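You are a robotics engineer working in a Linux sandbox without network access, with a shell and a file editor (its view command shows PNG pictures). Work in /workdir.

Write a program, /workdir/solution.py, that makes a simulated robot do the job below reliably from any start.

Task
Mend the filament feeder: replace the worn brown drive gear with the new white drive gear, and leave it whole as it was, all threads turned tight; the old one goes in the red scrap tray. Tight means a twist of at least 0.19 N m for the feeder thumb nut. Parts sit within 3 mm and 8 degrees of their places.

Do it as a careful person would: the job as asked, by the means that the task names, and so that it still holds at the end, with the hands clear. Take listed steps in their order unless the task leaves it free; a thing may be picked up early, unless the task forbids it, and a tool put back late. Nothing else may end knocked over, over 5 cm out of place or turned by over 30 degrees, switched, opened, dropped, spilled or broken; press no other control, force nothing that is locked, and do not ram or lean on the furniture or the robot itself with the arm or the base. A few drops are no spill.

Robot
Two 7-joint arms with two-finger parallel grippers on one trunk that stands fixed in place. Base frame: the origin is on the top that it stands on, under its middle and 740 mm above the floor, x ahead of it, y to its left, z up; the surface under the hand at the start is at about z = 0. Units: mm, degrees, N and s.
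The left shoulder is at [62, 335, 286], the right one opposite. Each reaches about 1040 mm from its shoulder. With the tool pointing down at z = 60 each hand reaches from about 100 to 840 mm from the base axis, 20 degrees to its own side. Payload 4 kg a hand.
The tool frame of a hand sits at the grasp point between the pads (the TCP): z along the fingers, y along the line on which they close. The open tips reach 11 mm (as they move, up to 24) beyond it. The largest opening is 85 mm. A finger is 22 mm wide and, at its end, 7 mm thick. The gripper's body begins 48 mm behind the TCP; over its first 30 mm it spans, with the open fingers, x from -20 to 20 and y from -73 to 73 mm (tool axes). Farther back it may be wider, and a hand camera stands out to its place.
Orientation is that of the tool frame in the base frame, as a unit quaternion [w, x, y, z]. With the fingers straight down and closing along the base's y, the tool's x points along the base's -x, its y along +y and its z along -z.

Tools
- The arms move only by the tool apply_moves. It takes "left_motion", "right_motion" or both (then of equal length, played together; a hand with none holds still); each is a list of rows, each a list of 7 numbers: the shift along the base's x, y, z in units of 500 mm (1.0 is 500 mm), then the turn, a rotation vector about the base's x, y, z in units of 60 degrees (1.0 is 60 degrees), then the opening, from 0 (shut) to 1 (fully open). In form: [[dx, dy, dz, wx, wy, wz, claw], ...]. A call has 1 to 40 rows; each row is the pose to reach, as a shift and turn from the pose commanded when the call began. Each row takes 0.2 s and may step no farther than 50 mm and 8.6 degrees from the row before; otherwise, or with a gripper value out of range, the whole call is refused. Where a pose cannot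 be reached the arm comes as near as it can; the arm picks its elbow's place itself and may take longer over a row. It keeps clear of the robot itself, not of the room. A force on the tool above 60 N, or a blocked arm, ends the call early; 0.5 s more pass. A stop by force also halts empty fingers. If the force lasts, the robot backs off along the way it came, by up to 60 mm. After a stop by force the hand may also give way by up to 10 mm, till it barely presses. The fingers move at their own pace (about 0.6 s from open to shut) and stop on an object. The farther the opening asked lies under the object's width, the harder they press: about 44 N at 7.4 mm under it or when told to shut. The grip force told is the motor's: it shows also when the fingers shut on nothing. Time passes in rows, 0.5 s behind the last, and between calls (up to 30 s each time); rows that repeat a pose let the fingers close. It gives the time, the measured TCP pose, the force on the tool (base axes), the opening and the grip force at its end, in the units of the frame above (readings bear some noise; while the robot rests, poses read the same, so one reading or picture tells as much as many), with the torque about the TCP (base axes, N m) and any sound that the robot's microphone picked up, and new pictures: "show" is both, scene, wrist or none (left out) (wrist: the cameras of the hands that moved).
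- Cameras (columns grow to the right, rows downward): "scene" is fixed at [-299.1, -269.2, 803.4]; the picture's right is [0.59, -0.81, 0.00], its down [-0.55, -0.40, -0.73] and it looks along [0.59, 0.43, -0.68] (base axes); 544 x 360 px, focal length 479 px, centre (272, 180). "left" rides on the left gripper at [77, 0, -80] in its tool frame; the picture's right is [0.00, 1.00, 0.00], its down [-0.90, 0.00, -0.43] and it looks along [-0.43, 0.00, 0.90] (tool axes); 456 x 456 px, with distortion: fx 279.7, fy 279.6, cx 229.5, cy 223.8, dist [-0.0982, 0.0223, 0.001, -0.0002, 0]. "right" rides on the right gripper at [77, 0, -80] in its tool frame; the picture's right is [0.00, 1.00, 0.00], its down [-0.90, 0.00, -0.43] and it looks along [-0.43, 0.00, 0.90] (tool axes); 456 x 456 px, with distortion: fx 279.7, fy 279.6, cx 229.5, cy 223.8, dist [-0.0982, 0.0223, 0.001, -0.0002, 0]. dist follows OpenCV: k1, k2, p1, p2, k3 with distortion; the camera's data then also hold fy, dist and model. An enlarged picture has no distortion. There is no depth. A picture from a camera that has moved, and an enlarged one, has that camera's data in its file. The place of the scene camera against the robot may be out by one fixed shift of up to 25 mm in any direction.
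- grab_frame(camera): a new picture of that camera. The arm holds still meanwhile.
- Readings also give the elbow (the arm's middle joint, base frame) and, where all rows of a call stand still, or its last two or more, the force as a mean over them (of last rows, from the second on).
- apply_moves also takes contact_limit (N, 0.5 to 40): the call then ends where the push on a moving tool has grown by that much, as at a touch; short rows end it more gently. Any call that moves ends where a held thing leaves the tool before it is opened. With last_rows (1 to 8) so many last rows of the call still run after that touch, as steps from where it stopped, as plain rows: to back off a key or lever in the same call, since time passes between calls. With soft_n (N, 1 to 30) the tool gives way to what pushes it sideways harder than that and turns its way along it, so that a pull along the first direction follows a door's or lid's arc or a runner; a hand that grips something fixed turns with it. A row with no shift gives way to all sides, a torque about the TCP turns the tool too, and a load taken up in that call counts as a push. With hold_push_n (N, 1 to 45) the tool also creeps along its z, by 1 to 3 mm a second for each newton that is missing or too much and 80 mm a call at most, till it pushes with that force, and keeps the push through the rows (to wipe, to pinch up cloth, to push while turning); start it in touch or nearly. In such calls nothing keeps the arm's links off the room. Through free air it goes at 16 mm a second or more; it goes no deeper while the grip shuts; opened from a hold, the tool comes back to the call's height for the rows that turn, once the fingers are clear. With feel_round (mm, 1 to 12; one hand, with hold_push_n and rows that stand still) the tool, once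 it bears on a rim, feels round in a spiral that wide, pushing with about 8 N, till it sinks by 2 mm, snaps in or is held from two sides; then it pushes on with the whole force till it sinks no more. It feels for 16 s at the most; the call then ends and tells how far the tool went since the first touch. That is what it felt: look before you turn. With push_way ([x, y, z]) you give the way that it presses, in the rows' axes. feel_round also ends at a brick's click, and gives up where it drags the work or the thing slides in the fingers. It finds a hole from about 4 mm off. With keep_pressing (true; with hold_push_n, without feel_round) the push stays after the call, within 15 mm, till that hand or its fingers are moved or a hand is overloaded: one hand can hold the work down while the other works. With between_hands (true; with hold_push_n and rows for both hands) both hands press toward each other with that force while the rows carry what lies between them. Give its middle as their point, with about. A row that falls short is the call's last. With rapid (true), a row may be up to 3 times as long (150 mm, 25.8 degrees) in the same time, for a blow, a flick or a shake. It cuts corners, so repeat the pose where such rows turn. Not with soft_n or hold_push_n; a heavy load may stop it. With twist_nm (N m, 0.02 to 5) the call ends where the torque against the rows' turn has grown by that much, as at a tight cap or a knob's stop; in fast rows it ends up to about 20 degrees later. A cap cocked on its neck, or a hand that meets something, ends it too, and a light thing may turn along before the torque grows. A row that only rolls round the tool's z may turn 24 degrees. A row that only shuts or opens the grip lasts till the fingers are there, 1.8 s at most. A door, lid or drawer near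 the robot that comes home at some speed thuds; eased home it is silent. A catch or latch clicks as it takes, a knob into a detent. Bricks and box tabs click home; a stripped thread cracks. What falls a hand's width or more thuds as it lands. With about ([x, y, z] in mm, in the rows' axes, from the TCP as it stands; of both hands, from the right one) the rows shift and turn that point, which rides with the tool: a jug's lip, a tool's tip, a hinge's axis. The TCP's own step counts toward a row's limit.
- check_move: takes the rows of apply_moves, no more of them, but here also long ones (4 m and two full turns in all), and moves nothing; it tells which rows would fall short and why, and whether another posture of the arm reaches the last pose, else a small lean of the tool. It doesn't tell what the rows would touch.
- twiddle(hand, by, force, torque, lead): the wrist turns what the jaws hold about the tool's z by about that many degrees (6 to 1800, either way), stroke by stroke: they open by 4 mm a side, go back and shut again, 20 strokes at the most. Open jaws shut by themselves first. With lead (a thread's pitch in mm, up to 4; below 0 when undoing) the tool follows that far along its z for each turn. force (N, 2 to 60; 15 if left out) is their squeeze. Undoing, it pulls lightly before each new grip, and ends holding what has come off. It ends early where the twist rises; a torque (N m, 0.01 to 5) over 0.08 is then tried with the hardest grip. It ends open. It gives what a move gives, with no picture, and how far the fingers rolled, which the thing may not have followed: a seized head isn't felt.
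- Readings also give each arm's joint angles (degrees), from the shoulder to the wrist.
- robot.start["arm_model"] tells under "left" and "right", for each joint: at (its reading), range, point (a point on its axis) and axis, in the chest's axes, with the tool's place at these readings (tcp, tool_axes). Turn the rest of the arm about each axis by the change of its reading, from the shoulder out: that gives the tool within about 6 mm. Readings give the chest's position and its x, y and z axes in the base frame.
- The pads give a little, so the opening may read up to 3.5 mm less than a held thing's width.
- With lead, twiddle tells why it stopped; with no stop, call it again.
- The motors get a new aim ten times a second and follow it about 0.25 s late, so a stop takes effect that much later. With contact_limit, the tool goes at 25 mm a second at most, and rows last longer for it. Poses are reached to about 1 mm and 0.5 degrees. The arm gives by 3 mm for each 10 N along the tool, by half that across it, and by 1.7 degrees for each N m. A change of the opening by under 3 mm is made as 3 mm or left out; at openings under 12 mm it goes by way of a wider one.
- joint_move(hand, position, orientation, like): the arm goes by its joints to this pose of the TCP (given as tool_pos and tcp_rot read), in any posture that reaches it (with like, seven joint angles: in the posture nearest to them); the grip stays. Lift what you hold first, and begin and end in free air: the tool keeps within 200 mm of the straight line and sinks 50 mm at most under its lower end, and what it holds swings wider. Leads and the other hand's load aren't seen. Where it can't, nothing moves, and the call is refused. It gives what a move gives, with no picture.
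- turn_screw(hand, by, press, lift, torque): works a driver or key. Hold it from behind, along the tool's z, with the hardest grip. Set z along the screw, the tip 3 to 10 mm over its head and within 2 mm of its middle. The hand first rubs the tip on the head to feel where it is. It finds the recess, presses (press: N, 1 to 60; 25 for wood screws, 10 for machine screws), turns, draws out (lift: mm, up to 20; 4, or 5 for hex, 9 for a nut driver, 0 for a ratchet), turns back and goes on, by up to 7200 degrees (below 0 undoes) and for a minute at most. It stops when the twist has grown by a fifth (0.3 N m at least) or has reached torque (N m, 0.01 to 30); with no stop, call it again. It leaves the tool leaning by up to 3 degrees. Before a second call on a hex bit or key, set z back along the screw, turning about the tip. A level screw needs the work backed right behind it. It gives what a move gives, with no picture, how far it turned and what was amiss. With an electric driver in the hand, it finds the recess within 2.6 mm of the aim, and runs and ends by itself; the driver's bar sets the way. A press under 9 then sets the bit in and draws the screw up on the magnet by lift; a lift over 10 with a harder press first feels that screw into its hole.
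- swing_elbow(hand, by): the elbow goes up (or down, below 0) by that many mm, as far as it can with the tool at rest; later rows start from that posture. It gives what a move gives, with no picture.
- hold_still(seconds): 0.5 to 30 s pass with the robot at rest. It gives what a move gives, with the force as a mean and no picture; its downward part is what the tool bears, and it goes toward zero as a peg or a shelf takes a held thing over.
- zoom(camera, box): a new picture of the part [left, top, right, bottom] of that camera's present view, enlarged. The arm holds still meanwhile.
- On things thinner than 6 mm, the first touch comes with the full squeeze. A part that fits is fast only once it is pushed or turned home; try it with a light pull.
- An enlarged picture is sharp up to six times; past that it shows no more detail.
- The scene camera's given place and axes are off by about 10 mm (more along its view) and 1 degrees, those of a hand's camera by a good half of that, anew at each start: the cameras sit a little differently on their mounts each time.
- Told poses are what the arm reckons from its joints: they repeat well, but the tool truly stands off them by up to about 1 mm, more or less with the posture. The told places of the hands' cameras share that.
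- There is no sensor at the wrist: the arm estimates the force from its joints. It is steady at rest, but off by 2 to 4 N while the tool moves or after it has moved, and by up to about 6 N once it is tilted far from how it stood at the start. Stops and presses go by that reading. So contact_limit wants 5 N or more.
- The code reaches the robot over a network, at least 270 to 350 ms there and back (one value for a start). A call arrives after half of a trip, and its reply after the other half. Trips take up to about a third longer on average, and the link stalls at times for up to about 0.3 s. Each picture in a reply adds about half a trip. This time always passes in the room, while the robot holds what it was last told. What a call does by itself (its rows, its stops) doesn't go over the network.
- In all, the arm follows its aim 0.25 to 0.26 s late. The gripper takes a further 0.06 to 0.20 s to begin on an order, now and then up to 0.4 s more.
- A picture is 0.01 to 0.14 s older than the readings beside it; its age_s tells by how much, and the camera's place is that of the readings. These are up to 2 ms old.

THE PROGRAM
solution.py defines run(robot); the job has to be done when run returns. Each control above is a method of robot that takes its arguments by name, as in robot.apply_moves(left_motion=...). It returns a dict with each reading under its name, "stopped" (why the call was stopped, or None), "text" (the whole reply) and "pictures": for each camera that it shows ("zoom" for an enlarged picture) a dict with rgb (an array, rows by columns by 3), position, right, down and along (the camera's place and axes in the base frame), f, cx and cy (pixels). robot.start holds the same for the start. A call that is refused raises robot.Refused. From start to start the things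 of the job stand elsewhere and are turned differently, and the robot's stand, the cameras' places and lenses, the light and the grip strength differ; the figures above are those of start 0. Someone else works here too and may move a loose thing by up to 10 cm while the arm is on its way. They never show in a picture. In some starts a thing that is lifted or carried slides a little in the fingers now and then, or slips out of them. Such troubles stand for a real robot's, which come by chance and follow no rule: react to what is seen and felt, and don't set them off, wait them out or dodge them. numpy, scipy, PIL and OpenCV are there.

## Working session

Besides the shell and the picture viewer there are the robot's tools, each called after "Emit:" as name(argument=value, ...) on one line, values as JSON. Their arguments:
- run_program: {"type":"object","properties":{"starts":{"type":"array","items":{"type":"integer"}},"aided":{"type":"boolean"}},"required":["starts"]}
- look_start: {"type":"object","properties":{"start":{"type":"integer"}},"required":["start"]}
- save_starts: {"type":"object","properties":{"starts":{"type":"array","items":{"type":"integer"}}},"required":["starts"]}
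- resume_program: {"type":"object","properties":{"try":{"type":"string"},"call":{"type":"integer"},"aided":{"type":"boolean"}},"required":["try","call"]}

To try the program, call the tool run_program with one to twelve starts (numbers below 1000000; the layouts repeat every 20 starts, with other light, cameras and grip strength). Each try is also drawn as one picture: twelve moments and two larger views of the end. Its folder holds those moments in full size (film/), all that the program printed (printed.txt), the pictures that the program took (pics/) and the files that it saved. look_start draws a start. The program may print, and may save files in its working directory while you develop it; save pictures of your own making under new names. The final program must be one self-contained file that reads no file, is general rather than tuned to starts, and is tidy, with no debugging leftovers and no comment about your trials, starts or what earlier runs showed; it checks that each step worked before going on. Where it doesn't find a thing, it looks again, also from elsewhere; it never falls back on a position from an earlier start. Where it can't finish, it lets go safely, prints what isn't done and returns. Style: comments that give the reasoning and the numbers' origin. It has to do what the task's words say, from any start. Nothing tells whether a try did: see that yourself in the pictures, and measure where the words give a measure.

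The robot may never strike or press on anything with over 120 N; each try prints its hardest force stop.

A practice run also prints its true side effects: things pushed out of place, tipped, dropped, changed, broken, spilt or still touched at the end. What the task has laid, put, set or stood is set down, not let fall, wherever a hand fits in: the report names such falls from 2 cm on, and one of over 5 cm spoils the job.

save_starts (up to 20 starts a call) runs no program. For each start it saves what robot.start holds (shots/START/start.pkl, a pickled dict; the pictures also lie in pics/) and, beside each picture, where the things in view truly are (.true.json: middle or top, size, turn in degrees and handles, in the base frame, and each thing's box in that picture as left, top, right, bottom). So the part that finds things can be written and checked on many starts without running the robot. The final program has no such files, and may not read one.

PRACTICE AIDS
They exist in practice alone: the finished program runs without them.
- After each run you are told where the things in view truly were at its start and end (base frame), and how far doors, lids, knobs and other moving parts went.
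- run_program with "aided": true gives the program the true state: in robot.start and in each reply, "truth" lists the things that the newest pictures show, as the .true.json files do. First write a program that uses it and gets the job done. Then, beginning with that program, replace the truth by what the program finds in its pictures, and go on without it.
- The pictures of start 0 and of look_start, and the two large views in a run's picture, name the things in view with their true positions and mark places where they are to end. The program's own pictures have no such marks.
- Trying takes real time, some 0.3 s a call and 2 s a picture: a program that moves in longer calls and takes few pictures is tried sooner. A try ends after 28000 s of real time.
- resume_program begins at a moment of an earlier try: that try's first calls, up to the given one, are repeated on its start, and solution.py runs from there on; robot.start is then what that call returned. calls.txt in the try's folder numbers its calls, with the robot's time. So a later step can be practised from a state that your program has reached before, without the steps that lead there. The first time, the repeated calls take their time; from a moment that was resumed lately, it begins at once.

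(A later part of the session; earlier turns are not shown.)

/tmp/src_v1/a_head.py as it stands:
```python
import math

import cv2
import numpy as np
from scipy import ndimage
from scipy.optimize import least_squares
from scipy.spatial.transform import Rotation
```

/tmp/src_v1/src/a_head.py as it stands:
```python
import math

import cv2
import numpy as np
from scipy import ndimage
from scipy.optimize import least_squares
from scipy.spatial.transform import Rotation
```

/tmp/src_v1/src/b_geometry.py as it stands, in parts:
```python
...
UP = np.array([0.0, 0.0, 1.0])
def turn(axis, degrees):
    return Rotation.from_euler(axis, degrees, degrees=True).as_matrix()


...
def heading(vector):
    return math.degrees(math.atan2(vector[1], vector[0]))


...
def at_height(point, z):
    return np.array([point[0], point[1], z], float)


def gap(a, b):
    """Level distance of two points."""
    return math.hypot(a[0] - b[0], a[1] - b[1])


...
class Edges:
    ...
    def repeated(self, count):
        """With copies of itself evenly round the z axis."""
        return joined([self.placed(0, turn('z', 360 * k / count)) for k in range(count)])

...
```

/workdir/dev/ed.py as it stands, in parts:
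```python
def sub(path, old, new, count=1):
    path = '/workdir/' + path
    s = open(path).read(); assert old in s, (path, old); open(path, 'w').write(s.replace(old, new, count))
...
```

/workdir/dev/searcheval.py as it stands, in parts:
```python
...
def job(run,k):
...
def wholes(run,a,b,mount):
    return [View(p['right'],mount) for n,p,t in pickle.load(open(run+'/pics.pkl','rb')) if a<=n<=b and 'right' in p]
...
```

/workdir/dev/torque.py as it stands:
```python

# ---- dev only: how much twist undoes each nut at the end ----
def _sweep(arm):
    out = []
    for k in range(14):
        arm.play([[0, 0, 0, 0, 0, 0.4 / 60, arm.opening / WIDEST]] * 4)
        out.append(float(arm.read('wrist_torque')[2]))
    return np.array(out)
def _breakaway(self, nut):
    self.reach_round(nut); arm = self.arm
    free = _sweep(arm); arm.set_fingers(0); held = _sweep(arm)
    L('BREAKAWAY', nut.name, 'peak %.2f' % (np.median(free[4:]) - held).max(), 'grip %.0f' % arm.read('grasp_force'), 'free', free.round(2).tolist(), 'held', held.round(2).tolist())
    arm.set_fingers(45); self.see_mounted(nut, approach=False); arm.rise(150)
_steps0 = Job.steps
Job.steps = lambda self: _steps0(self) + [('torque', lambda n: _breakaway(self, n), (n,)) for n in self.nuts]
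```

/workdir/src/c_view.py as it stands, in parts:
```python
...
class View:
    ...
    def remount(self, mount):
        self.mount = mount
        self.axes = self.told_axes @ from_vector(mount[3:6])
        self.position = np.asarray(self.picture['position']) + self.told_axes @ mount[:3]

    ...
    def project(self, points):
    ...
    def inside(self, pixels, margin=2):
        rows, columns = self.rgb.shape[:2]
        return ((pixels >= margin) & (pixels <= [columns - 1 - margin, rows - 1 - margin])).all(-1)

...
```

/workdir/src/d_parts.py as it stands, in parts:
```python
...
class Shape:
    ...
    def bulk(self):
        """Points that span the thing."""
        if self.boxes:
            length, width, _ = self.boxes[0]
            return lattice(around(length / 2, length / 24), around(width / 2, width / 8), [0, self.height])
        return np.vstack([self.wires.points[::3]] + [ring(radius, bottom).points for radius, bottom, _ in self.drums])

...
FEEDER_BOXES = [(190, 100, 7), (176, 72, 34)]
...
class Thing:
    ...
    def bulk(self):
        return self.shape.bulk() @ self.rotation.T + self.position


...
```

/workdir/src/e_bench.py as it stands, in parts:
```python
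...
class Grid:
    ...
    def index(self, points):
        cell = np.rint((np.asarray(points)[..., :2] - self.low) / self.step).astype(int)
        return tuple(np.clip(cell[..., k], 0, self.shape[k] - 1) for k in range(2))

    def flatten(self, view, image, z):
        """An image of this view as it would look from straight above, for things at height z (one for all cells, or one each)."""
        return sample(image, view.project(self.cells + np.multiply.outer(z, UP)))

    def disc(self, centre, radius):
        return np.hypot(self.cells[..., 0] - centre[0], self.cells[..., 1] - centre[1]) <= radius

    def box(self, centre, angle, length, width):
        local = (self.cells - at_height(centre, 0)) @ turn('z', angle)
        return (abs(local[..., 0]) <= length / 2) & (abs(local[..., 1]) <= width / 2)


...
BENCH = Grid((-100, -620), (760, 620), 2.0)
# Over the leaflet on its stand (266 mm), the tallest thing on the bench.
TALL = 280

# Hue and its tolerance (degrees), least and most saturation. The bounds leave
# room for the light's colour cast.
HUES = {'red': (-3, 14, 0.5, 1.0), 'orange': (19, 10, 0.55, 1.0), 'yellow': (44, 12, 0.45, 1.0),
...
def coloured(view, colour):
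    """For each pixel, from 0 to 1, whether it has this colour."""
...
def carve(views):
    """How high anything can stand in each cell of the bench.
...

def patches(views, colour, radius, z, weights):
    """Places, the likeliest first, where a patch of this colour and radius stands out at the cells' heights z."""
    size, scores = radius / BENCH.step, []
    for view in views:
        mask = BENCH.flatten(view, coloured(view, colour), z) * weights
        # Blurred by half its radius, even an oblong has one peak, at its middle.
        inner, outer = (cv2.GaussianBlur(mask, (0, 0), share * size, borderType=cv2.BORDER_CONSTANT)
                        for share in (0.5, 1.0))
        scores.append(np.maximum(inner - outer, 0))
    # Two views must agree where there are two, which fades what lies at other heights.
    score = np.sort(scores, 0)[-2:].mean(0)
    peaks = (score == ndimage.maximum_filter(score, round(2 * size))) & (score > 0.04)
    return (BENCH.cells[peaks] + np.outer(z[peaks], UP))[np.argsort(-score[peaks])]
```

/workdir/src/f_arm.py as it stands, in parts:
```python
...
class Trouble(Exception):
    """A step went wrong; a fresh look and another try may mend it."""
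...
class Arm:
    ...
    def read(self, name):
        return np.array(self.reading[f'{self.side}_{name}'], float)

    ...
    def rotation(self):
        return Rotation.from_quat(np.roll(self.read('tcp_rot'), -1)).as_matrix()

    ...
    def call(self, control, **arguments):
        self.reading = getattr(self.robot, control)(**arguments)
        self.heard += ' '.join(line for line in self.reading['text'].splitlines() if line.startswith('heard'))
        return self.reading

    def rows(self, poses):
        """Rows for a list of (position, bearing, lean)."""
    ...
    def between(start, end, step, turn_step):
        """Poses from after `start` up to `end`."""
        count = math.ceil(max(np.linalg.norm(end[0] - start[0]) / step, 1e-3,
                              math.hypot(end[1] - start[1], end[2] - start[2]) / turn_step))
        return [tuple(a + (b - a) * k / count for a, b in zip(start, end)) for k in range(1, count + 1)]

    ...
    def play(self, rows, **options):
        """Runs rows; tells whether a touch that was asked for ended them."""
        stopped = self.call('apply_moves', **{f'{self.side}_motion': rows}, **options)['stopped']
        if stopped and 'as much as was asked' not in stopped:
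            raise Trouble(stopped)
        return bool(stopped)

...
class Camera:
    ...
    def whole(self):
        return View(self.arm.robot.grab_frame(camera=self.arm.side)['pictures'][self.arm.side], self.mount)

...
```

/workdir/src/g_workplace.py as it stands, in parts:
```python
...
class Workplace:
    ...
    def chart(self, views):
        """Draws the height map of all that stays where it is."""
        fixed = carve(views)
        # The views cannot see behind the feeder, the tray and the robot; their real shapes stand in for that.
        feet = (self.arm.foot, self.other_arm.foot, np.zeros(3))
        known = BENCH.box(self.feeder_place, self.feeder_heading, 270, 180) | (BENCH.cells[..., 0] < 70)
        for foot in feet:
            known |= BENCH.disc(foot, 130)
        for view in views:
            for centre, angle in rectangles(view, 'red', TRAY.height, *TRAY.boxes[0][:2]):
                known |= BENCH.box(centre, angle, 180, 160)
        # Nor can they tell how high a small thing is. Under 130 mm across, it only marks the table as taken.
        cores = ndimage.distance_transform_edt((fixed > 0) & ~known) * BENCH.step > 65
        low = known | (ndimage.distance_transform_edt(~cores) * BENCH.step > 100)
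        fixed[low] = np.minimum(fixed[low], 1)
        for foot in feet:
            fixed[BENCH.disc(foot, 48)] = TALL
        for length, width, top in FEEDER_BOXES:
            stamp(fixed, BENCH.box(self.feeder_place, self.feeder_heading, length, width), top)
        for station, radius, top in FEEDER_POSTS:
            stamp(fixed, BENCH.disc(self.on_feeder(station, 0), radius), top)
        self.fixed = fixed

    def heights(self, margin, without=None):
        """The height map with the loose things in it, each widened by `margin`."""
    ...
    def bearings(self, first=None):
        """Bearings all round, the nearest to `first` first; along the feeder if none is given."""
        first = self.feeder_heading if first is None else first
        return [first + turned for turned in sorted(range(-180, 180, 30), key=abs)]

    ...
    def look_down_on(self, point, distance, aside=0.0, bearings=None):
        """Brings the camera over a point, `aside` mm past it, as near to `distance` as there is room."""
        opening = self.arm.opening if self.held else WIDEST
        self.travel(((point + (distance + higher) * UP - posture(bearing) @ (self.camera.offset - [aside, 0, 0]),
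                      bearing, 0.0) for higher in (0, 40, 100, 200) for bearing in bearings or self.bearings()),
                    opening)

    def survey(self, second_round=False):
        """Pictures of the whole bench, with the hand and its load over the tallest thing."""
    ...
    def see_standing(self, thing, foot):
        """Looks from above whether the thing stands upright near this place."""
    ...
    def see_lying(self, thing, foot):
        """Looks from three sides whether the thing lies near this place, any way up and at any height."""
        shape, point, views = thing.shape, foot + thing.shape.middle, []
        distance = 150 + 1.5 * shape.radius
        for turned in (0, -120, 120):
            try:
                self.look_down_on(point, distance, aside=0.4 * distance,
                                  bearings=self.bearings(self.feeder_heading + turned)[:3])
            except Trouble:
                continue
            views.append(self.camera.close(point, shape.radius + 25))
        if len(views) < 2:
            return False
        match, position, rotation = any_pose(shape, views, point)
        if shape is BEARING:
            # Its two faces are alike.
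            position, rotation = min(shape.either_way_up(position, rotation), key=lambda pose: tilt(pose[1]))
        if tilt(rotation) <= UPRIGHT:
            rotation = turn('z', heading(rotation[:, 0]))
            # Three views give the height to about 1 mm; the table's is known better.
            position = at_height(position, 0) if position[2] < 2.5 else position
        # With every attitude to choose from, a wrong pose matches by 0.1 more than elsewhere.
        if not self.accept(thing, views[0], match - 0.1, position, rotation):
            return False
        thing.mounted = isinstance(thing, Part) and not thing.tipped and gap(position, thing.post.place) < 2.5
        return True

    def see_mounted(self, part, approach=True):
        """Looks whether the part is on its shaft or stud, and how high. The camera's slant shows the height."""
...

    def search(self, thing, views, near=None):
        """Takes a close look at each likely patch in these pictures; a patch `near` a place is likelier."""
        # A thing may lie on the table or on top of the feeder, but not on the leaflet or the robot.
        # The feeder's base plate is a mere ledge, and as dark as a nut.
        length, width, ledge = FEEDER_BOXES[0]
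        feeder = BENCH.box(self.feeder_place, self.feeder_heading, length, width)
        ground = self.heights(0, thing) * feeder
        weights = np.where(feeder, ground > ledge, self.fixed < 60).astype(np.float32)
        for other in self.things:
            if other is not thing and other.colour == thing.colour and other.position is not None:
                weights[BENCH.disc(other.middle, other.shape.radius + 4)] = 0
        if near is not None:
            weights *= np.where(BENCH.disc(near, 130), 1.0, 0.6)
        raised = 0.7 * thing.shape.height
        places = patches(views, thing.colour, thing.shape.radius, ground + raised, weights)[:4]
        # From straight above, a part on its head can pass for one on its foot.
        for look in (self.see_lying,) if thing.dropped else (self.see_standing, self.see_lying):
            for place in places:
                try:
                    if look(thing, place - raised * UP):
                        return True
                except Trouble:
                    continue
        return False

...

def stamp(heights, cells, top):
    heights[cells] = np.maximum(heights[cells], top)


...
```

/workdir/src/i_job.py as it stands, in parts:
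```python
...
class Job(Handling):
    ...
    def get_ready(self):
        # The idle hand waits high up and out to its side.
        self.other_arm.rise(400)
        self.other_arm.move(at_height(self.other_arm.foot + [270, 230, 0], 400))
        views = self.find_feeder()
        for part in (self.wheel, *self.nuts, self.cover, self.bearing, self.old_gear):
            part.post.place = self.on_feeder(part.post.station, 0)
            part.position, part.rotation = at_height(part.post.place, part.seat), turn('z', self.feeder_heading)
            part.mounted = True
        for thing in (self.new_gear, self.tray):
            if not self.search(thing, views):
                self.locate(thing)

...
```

```bash
cd /workdir; sed -n 80,118p src/g_workplace.py; cat dev/wrap.py; cat dev/searcheval.py; cat dev/maps.py; ls runs | tail -5
```

```text
        cruise = 10 - min(self.headroom(heights, points, pose) for pose in level)
        return [(at_height(pose[0], max(cruise, pose[0][2])), *pose[1:]) for pose in (start, goal)] + [goal]

    def travel(self, goals, opening=0.0, without=None, above=0.0):
        """Goes to `above` mm over the first of these poses that has room and is in reach, and gives that pose.

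        Only the hand needs room there: what it holds is meant to touch.
        """
        tight, loose = self.heights(2, without), np.maximum(self.heights(10), SMALL)
        points, detours = self.underside(opening, loaded=False), []

        def routes():
            for position, bearing, lean in goals:
                goal = (position, self.arm.unwound(bearing, position), lean)
                if goal[1] is not None and self.headroom(tight, points, goal) > -0.5:
                    way = self.route((position + above * UP, *goal[1:]), opening, loose) + [goal]
                    # 190 mm clears the feeder with any load; a higher way is a last resort.
                    if way[1][0][2] <= max(190, position[2] + above + 1):
                        yield way
                    else:
                        detours.append(way)
            yield from sorted(detours, key=lambda way: way[1][0][2])

        step = CARRY_STEP if self.held else FREE_STEP
        if abs(self.arm.lean) > 20:
            # Leaning far over, the arm has little reach to spare.
            upright = self.route((self.arm.position + 30 * UP, self.arm.bearing, 0.0), opening, loose)[1]
            self.arm.rise(upright[0][2], step)
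            self.arm.move(self.arm.position, lean=0.0, step=step)
        self.arm.tidy_elbow()
        way = next((way for way in routes() if self.arm.can_go(way)), None)
        if way is None:
            raise Trouble('the hand has no room there or does not reach')
        self.arm.rise(way[0][0][2], step)
        if not self.held:
            self.arm.opening = opening
        self.arm.move(*way[1], step=step)
        if way[1][0][2] > way[2][0][2] + 1:
            self.arm.move(*way[2], step=step)


# ---- development logging only (never part of the final file) ----
import pickle as _pk, traceback as _tb, functools as _ft
_log = open('log.txt', 'w'); _S = {'depth': 0, 'truth': {}, 'robot': None, 'clock': 0, 'n': 0, 'pics': []}
def L(*a):
    _log.write('%7.1f c%03d ' % (_S['clock'], _S['n']) + '  ' * _S['depth'] + ' '.join(str(x) for x in a) + '\n'); _log.flush()
def _f(x):
    if isinstance(x, Thing): return x.name
    if isinstance(x, np.ndarray): return str(np.round(x, 2).tolist()) if x.size <= 6 else 'R(h%.1f t%.1f)' % (heading(x[:, 0]), tilt(x)) if x.shape == (3, 3) else '..'
    if isinstance(x, (float, np.floating)): return '%.2f' % x
    if isinstance(x, tuple): return '(' + ' '.join(_f(y) for y in x) + ')'
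    if isinstance(x, (int, str, bool, np.bool_, type(None))): return str(x)
    return '.'
class _Spy:
    def __init__(s, r): s._r = r; s.start = r.start; s.Refused = r.Refused
    def __getattr__(s, name):
        def call(**kw):
            r = getattr(s._r, name)(**kw); _S['n'] += 1
            _S['clock'] = r.get('clock', _S['clock'])
            if 'truth' in r and r.get('pictures'): _S['truth'] = r['truth']
            if r.get('pictures'): _S['pics'].append((_S['n'], {k: {a: b for a, b in p.items()} for k, p in r['pictures'].items()}, r.get('truth')))
            extra = [l for l in r['text'].split('\n') if l.startswith(('heard', 'stopped', 'fingers rolled'))]
            if name == 'check_move' and 'every row' not in r['text']: L('check:', r['text'][:160].replace('\n', ' '))
            if name in ('swing_elbow',): L(name, r.get('right_tool_pos'), r.get('right_joint angles'))
            if name == 'twiddle' or extra or 'hold_push_n' in kw:
                L(name, {k: v for k, v in kw.items() if 'motion' not in k}, r.get('right_tool_pos'), 'w', r.get('right_gripper_width'), 'F', r.get('right_ft_force'), 'T', r.get('right_wrist_torque'), [e[:110] for e in extra if 'as much as was asked' not in e] or 'touch')
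            return r
        return call
_KEY = {'feed wheel': 'wheel', 'gear cover': 'cover', 'thrust bearing': 'bearing', 'brown drive gear': 'brown', 'white drive gear': 'white', 'scrap tray': 'scrap'}
def _true(thing):
    k = _KEY.get(thing.name, 'nut')
    return ' TRUE ' + str([(t['centre'], t['yaw'], t.get('tilt')) for t in _S['truth'] if k in t['name'] and 'centre' in t]) if _S['truth'] else ''
def _trace(cls, name, after=None, quiet=False):
    f = getattr(cls, name)
    @_ft.wraps(f)
    def g(self, *a, **k):
        if not quiet: L(name, *[_f(x) for x in a]); _S['depth'] += 1
        try: r = f(self, *a, **k)
        except Trouble as t:
            if not getattr(t, 'said', 0): L('TROUBLE', t); t.said = 1
            raise
        finally:
            if not quiet: _S['depth'] -= 1
        if after: L('=', name, after(self, r, *a))
        return r
    setattr(cls, name, g)
_fit = fit_pose
def fit_pose(shape, views, *a, **k):
    r = _fit(shape, views, *a, **k); _S['match'] = r[0]; _S.setdefault('matches', []).append(round(r[0], 2)); return r
def _ms():
    m = _S.get('matches'); _S['matches'] = []; return str(m)
for _n in ('take_off', 'put_on', 'scrap', 'get_ready', 'free_hand', 'locate', 'search', 'lift', 'press', 'survey', 'set_down', 'ease_bearing', 'see_lying'): _trace(Job, _n)
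_trace(Job, 'calibrate', lambda s, r: '%s mount %s feeder %s %.2f' % (r, _f(s.camera.mount), _f(s.feeder_place), s.feeder_heading), True)
_any = any_pose
def any_pose(shape, views, near):
    import time; t = time.time(); r = _any(shape, views, near); L('any_pose %.1fs near %s' % (time.time() - t, _f(near)))
    _S.setdefault('any', []).append((_S['n'], [k for k, v in globals().items() if v is shape][0], [(v.picture, v.mount.copy()) for v in views], near, _S['truth'])); return r
_trace(Job, 'accept', lambda s, r, t, v, m, p, R: '%s %s m%.2f mid %s %s' % (r, t.name, m, _f(p + R @ t.shape.middle), _f(R)) + _true(t) + _ms()[:0], True)
def _inhand(s):
    k = _KEY.get(s.held.name, 'nut'); mid = s.held_pose()[0] + s.held_pose()[1] @ s.held.shape.middle
    c = [t for t in _S['truth'] if k in t['name'] and 'centre' in t]
    if not c: return ''
    t = min(c, key=lambda t: np.linalg.norm(np.array(t['centre']) - mid))
    return ' TRUEHOLD %s tilt %s' % (np.round((np.array(t['centre']) - s.arm.position) @ s.arm.rotation, 1).tolist(), t.get('tilt'))
_trace(Job, 'measure_hold', lambda s, r: '%s %s %s mid %s lean %.1f w %.1f F %.0f m0 %.2f' % (r, s.held.name, _ms(), _f(s.hold_position + s.hold_rotation @ s.held.shape.middle), s.hold_lean, s.arm.width, s.arm.read('grasp_force'), s.camera.mount[0]) + _inhand(s), True)
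_trace(Job, 'grip', lambda s, r, p: 'post %s' % _f(p.post.place), True)
_trace(Job, 'slide_on', lambda s, r, p: 'foot %s' % _f(s.held_pose()[0]))
_trace(Job, 'travel', lambda s, r, *a: _f(r) + ' J ' + str(s.arm.read('joint angles').round().tolist()), True)
_acc = Job.accept
def _accept(self, *a):
    r = _acc(self, *a); _S['matches'] = []; return r
Job.accept = _accept
_trace(Camera, 'whole', lambda s, r: '%s %s' % (_f(s.arm.position), s.arm.read('joint angles').round().tolist()), True)
_STATES = {}
_co = Job.carry_out
def _carry(self, step, arguments):
    k = _S['k'] = _S.get('k', -1) + 1
    if _RESUME:
        st = _pk.loads(__import__('zlib').decompress(__import__('base64').b64decode(_RESUME)))
        if k < st['k']: return
        if k == st['k']:
            _S['n'] = st['n']; self.fixed, self.feeder_place, self.feeder_heading, self.camera.mount, self.arm.opening = st['job']
            for t, (d, p) in zip(self.things, st['things']):
                t.__dict__.update(d)
                if p: t.post.__dict__.update(p)
    L('STEP', k)
    _STATES[k] = _pk.dumps({'k': k, 'n': _S['n'], 'cam': ({a: b for a, b in self.camera.data.items()}, self.camera.offset, self.camera.axes),
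        'job': (self.fixed, self.feeder_place, self.feeder_heading, self.camera.mount, self.arm.opening),
        'things': [({a: b for a, b in t.__dict__.items() if a in ('position', 'rotation', 'mounted', 'dropped')}, t.post.__dict__ if hasattr(t, 'post') else None) for t in self.things]})
    return _co(self, step, arguments)
Job.carry_out = _carry
_RESUME = globals().get('_RESUME')
if _RESUME:
    def _cam(self, arm):
        self.arm = arm; self.mount = np.zeros(6)
        self.data, self.offset, self.axes = _pk.loads(__import__('zlib').decompress(__import__('base64').b64decode(_RESUME)))['cam']
    Camera.__init__ = _cam
    def _arm(self, robot, side):
        self.robot, self.side, self.reading, self.opening, self.heard = robot, side, robot.start, WIDEST, ''
        self.foot = np.add(robot.start['chest position'], _FOOT[side])
    Arm.__init__ = _arm
_run = run
def run(robot):
    try:
        _run(_Spy(robot))
    except Exception:
        L(_tb.format_exc()); print(_tb.format_exc()[-100:])
    L('end')
    _pk.dump(_S.get('any', []), open('any.pkl', 'wb'))
    _pk.dump(_STATES, open('states.pkl', 'wb'))
    _pk.dump(_S['pics'], open('pics.pkl', 'wb'))
import pickle, glob, sys, re, numpy as np
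exec(''.join(open(f).read() for f in sorted(glob.glob('/workdir/src/*.py'))))
class A: pass
def job(run,k):
    st=pickle.loads(pickle.load(open(run+'/states.pkl','rb'))[k])
    global Arm, Camera
    j=Job.__new__(Job); Workplace.__init__=lambda s,r: None; Job.__init__(j,None); j.held=None
    j.fixed,j.feeder_place,j.feeder_heading,mount,_=st['job']
    for t,(d,p) in zip(j.things,st['things']):
        t.__dict__.update(d)
        if p: t.post.__dict__.update(p)
    return j,mount
def places(j,thing,views,near=None):
    out=[]; was=thing.position; thing.position=None; thing.dropped=True
    j.see_lying=lambda t,p: out.append(p) and False
    j.search(thing,views,near); thing.position=was; return out
def wholes(run,a,b,mount):
    return [View(p['right'],mount) for n,p,t in pickle.load(open(run+'/pics.pkl','rb')) if a<=n<=b and 'right' in p]
for run in sorted(glob.glob('/workdir/runs/02[35]_*')):
    try: j,mount=job(run,1)
    except Exception as e: print(run,e); continue
    V=wholes(run,0,40,mount)[:7]; s=run[-3:]
    for t in (j.new_gear,j.tray):
        P=places(j,t,V); s+=' | %s %s'%(t.name[:5],[round(gap(p,t.position)) for p in P])
    print(s)
for run,a,b,true in (('025_start148',180,186,(340,142)),('025_start148',240,262,(340,142)),('025_start141',184,190,(423,-192))):
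    run='/workdir/runs/'+run; j,mount=job(run,4); print(run[-3:],[round(gap(p,true)) for p in places(j,j.cover,wholes(run,a,b,mount))])
for run,k,a,b,true in (('025_start145',10,439,445,(250,-19)),('025_start165',11,472,478,(171,202))):
    run='/workdir/runs/'+run; j,mount=job(run,k); print(run[-3:],[round(gap(p,true)) for p in places(j,j.nuts[11-k],wholes(run,a,b,mount),true)])
exec(open('dev/lib.py').read())
import sys
ims = []
for r in sys.argv[1:]:
    S = pickle.load(open(f'runs/{r}/states.pkl', 'rb'))
    st = pickle.loads(S[max(S)])
    f = st['job'][0]
    im = cv2.applyColorMap(np.clip(f / 330 * 255, 0, 255).astype(np.uint8), cv2.COLORMAP_TURBO)[..., ::-1].copy()
    im[f == 0] = 255
    for d, p in st['things']:
        if d['position'] is not None:
            i, j = BENCH.index(d['position']); cv2.circle(im, (int(j), int(i)), 5, (0, 0, 0), -1)
    im = np.ascontiguousarray(im[::-1, ::-1]); cv2.putText(im, r, (10, 25), 0, 0.8, (0, 0, 0), 2)
    ims.append(im)
save(ims, 3)
027_start133
027_start134
027_start135
027_start136
027_start138
```

```bash
cd /workdir; cat > /tmp/e.py <<'EOF'
exec(open('/workdir/dev/ed.py').read())
sub('src/e_bench.py', '''def patches(views, colour, radius, z, weights):
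    """Places, the likeliest first, where a patch of this colour and radius stands out at the cells' heights z."""
    size, scores = radius / BENCH.step, []
    for view in views:
        mask = BENCH.flatten(view, coloured(view, colour), z) * weights
''', '''def patches(views, masks, radius, z, weights):
    """Places, the likeliest first, where a patch of this radius stands out in the views' masks at the cells' heights z."""
    size, scores = radius / BENCH.step, []
    for view, mask in zip(views, masks):
        mask = BENCH.flatten(view, mask, z) * weights
''')
sub('src/e_bench.py', '''TALL = 280
''', '''TALL = 280
# Higher than the hand gets.
WALL = 2000
''')
sub('src/g_workplace.py', '''        fixed = carve(views)
''', '''        fixed = carve(views)
        # The table ends at a wall, behind the last row in which much of it shows.
        table_end = np.flatnonzero((fixed == 0).mean(1) > 0.1).max(initial=0)
''')
sub('src/g_workplace.py', '''        for foot in feet:
            fixed[BENCH.disc(foot, 48)] = TALL
''', '''        fixed[table_end + 1:] = WALL
        for foot in feet:
            fixed[BENCH.disc(foot, 48)] = TALL
''')
sub('src/g_workplace.py', '''            rotation = turn('z', heading(rotation[:, 0]))
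            # Three views give the height to about 1 mm; the table's is known better.
            position = at_height(position, 0) if position[2] < 2.5 else position
''', '''            rotation = turn('z', heading(rotation[:, 0]))
        # Three views give the height to about 3 mm; the table's is known better.
        lowest = (shape.bulk() @ rotation.T + position)[:, 2].min()
        if lowest < (6 if self.heights(0, thing)[BENCH.index(position + rotation @ shape.middle)] <= 1 else 2.5):
            position = position - lowest * UP
''')
between('src/g_workplace.py', '    def search(self, thing', 'def stamp(', '''    def unexplained(self, thing, view):
        """The thing's colour in a picture: blanked on its twin, and faded on other things, whose shades may pass for it."""
        share = np.ones(view.rgb.shape[:2], np.float32)
        for other in sorted(self.things, key=lambda other: other.colour == thing.colour):
            if other not in (thing, self.held) and other.position is not None:
                pixels = view.project(other.bulk())
                if view.inside(pixels).any():
                    cv2.fillConvexPoly(share, cv2.convexHull(np.rint(pixels).astype(np.int32)),
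                                       0.0 if other.colour == thing.colour else 0.2)
        return cv2.erode(share, np.ones((5, 5))) * coloured(view, thing.colour)

    def search(self, thing, views, tried, near=None):
        """Takes a close look at the likeliest patches in these pictures, and adds those that are not it to `tried`."""
        # A thing may lie on the table or on top of the feeder, but not on the leaflet or the robot.
        # The feeder's base plate is a mere ledge, and as dark as a nut.
        length, width, ledge = FEEDER_BOXES[0]
        feeder = BENCH.box(self.feeder_place, self.feeder_heading, length, width)
        ground = self.heights(0, thing) * feeder
        weights = np.where(feeder, ground > ledge, self.fixed < 60).astype(np.float32)
        if near is not None:
            weights *= np.where(BENCH.disc(near, 130), 1.0, 0.6)
        raised, masks = 0.7 * thing.shape.height, [self.unexplained(thing, view) for view in views]
        places = [place - raised * UP for place in patches(views, masks, thing.shape.radius, ground + raised, weights)
                  if all(gap(place, other) > 10 for other in tried)][:4]
        # From straight above, a part on its head can pass for one on its foot.
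        for look in (self.see_lying,) if thing.dropped else (self.see_standing, self.see_lying):
            for place in places:
                try:
                    if look(thing, place):
                        return True
                except Trouble:
                    continue
        tried += places
        return False

    def locate(self, thing):
        """Makes sure where a thing is: where it was left, else near there, else anywhere on the bench."""
        last, mounted, tried = thing.position, thing.mounted, []
        if last is not None:
            thing.dropped |= thing.tipped
            if self.see_mounted(thing) if mounted else not thing.dropped and self.see_standing(thing, last):
                return
            thing.position, thing.mounted, thing.dropped = None, False, thing.dropped or mounted
            views = []
            for turned in (0, -120):
                self.look_down_on(at_height(last, 0), 330, aside=60, bearings=self.bearings(self.feeder_heading + turned))
                views.append(self.camera.whole())
            if self.search(thing, views, tried, last):
                return
        if not any(self.search(thing, self.survey(second_round), tried, last) for second_round in (False, True)):
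            raise Trouble(f'the {thing.name} was not found')


''')
sub('src/i_job.py', 'if not self.search(thing, views):', 'if not self.search(thing, views, []):')
sub('src/f_arm.py', '''        self.reading = getattr(self.robot, control)(**arguments)
''', '''        try:
            self.reading = getattr(self.robot, control)(**arguments)
        except self.robot.Refused as refusal:
            raise Trouble(refusal) from refusal
''')
sub('src/f_arm.py', '''        stopped = self.call('apply_moves', **{f'{self.side}_motion': rows}, **options)['stopped']
''', '''        # A hand that was pushed out of its posture gets back into it by steps of under 8.6 degrees.
        count = math.ceil(60 * np.linalg.norm(rows[0][3:6]) / 8.5)
        rows = ([[value * k / count for value in rows[0][:6]] + rows[0][6:] for k in range(1, count)] + rows)[:40]
        stopped = self.call('apply_moves', **{f'{self.side}_motion': rows}, **options)['stopped']
''')
EOF
python3 /tmp/e.py; cat dev/ed.py; grep -n "def stamp" -B6 -A3 src/g_workplace.py; sed -i 's/j.search(thing,views,near)/j.search(thing,views,[],near)/' dev/searcheval.py; python3 dev/searcheval.py
cat > dev/walleval.py <<'EOF'
exec(open('/workdir/dev/searcheval.py').read().split("for run in sorted")[0])
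for run in sorted(glob.glob('/workdir/runs/02[357]_*')):
    try: j,mount=job(run,1)
    except Exception as e: continue
    V=wholes(run,0,40,mount)[:7]
    o=[]
    for m in (np.zeros(6),mount):
        for v in V: v.remount(m)
        f=carve(V); share=(f==0).mean(1); e=np.flatnonzero(share>0.1).max()
        o.append((BENCH.cells[e,0,0], share[e-20:e+12:4].round(2).tolist()))
    print(run[-3:], j.feeder_place[0].round(), o[0][0], o[1])
EOF
python3 dev/walleval.py
```

```text
def sub(path, old, new, count=1):
    path = '/workdir/' + path
    s = open(path).read(); assert old in s, (path, old); open(path, 'w').write(s.replace(old, new, count))
def between(path, a, b, new):
    path = '/workdir/' + path
    s = open(path).read(); i = s.index(a); j = s.index(b, i) if b else len(s); open(path, 'w').write(s[:i] + new + s[j:])
372-            if self.search(thing, views, tried, last):
373-                return
374-        if not any(self.search(thing, self.survey(second_round), tried, last) for second_round in (False, True)):
375-            raise Trouble(f'the {thing.name} was not found')
376-
377-
378:def stamp(heights, cells, top):
379-    heights[cells] = np.maximum(heights[cells], top)
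380-
381-
102 | white [1, 256, 236, 378] | scrap [2]
104 | white [534, 2, 91, 484] | scrap [2]
105 | white [1, 521, 455, 387] | scrap [1]
108 | white [3, 457, 382, 491] | scrap [1]
110 | white [4, 99, 196, 182] | scrap [1]
111 | white [7, 494, 77, 493] | scrap [2]
112 | white [4, 551, 525, 92] | scrap [1]
113 | white [5, 494, 120, 627] | scrap [3]
115 | white [477, 2, 452, 110] | scrap [4]
116 | white [1, 452, 97, 294] | scrap [1]
118 | white [1, 329, 555, 287] | scrap [1]
119 | white [1, 201, 208, 568] | scrap [3]
140 | white [1, 290, 387, 152] | scrap [1]
141 | white [3, 151, 292, 180] | scrap [5]
142 | white [1, 249, 391, 208] | scrap [2]
143 | white [2, 214, 614, 298] | scrap [1]
145 | white [2, 527, 395, 349] | scrap [2]
146 | white [4, 595, 493, 447] | scrap [3]
147 | white [2, 246, 164, 78] | scrap [3]
148 | white [452, 2, 400, 139] | scrap [0]
149 | white [2, 232, 190, 178] | scrap [2]
154 | white [3, 68, 289, 593] | scrap [1]
157 | white [1, 289, 256, 390] | scrap [1]
165 | white [2, 449, 515, 334] | scrap [3]
148 [2]
148 [4]
141 [2]
145 [2, 206, 214, 268]
165 [1, 121, 311, 210]
102 234.0 760.0 (np.float64(760.0), [0.35, 0.35, 0.35, 0.34, 0.34, 0.32])
104 235.0 752.0 (np.float64(760.0), [0.14, 0.14, 0.14, 0.14, 0.15, 0.14])
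105 135.0 670.0 (np.float64(662.0), [0.18, 0.17, 0.16, 0.15, 0.13, 0.1, 0.03, 0.0])
108 235.0 760.0 (np.float64(760.0), [0.18, 0.17, 0.16, 0.15, 0.15, 0.13])
110 234.0 760.0 (np.float64(760.0), [0.24, 0.24, 0.23, 0.22, 0.21, 0.18])
111 234.0 760.0 (np.float64(760.0), [0.21, 0.2, 0.21, 0.2, 0.2, 0.2])
112 185.0 712.0 (np.float64(718.0), [0.3, 0.3, 0.31, 0.3, 0.3, 0.26, 0.0, 0.0])
113 234.0 760.0 (np.float64(760.0), [0.35, 0.36, 0.35, 0.35, 0.35, 0.33])
115 186.0 712.0 (np.float64(720.0), [0.18, 0.18, 0.16, 0.15, 0.14, 0.13, 0.0, 0.0])
116 236.0 760.0 (np.float64(760.0), [0.27, 0.28, 0.27, 0.27, 0.26, 0.23])
118 185.0 704.0 (np.float64(710.0), [0.13, 0.14, 0.13, 0.13, 0.12, 0.11, 0.06, 0.0])
119 186.0 704.0 (np.float64(718.0), [0.32, 0.3, 0.28, 0.28, 0.27, 0.26, 0.0, 0.0])
140 186.0 744.0 (np.float64(718.0), [0.37, 0.38, 0.38, 0.38, 0.38, 0.32, 0.0, 0.0])
141 184.0 720.0 (np.float64(720.0), [0.27, 0.27, 0.26, 0.25, 0.24, 0.21, 0.0, 0.0])
142 236.0 760.0 (np.float64(760.0), [0.37, 0.35, 0.33, 0.32, 0.33, 0.32])
143 236.0 760.0 (np.float64(760.0), [0.34, 0.35, 0.35, 0.35, 0.34, 0.34])
145 137.0 670.0 (np.float64(664.0), [0.14, 0.14, 0.13, 0.13, 0.13, 0.12, 0.01, 0.0])
146 235.0 750.0 (np.float64(760.0), [0.23, 0.23, 0.22, 0.23, 0.23, 0.23])
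147 235.0 760.0 (np.float64(760.0), [0.17, 0.15, 0.14, 0.14, 0.14, 0.14])
148 234.0 752.0 (np.float64(760.0), [0.19, 0.19, 0.16, 0.14, 0.11, 0.1])
149 236.0 760.0 (np.float64(760.0), [0.34, 0.33, 0.3, 0.29, 0.29, 0.28])
154 234.0 760.0 (np.float64(760.0), [0.3, 0.28, 0.27, 0.26, 0.26, 0.23])
157 185.0 712.0 (np.float64(718.0), [0.25, 0.25, 0.25, 0.26, 0.25, 0.22, 0.0, 0.0])
165 135.0 654.0 (np.float64(648.0), [0.34, 0.28, 0.16, 0.14, 0.12, 0.11, 0.1, 0.08])
130 235.0 760.0 (np.float64(760.0), [0.24, 0.22, 0.22, 0.22, 0.22, 0.22])
131 234.0 752.0 (np.float64(760.0), [0.18, 0.17, 0.16, 0.15, 0.15, 0.15])
132 185.0 710.0 (np.float64(718.0), [0.3, 0.31, 0.31, 0.31, 0.31, 0.28, 0.0, 0.0])
133 236.0 760.0 (np.float64(760.0), [0.35, 0.36, 0.37, 0.37, 0.37, 0.37])
134 236.0 760.0 (np.float64(760.0), [0.33, 0.33, 0.32, 0.32, 0.32, 0.31])
135 184.0 710.0 (np.float64(712.0), [0.21, 0.2, 0.18, 0.19, 0.17, 0.16, 0.0, 0.0])
136 234.0 760.0 (np.float64(760.0), [0.19, 0.19, 0.19, 0.19, 0.18, 0.16])
138 186.0 720.0 (np.float64(712.0), [0.15, 0.15, 0.14, 0.15, 0.14, 0.14, 0.0, 0.0])
```

```bash
cd /workdir; cat > /tmp/e.py <<'EOF'
exec(open('/workdir/dev/ed.py').read())
sub('src/g_workplace.py', '''        # The table ends at a wall, behind the last row in which much of it shows.
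        table_end = np.flatnonzero((fixed == 0).mean(1) > 0.1).max(initial=0)
''', '''        # The table ends at a wall, in the last row where it shows over more than a hand's width.
        table_end = np.flatnonzero((fixed == 0).sum(1) * BENCH.step > 80).max(initial=0)
''')
sub('src/g_workplace.py', 'fixed[table_end + 1:] = WALL', 'fixed[table_end:] = WALL')
sub('src/g_workplace.py', '''                    else:
                        detours.append(way)
''', '''                    elif way[1][0][2] < WALL:
                        detours.append(way)
''')
sub('src/a_head.py', 'import math\n', '''"""Replaces the filament feeder's worn brown drive gear with the new white one.

The right arm does the work, guided by its hand camera. It surveys the bench,
calibrates the camera on the feeder, and takes off the feed wheel, the two thumb
nuts, the cover and the thrust bearing, which it sets down on free table. The old
gear goes in the scrap tray, the new one on its shaft, and the rest goes back in
reverse order, the push fits pressed home and the nuts turned tight.

Things are found by laying wire models on the pictures' edges. Every step begins
and ends with a look, so a part that was moved or has slipped is found again and
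the step is repeated.
"""

import math
''')
EOF
python3 /tmp/e.py; dev/build.sh dbg dev/torque.py
```

```text
1888 solution.py
```

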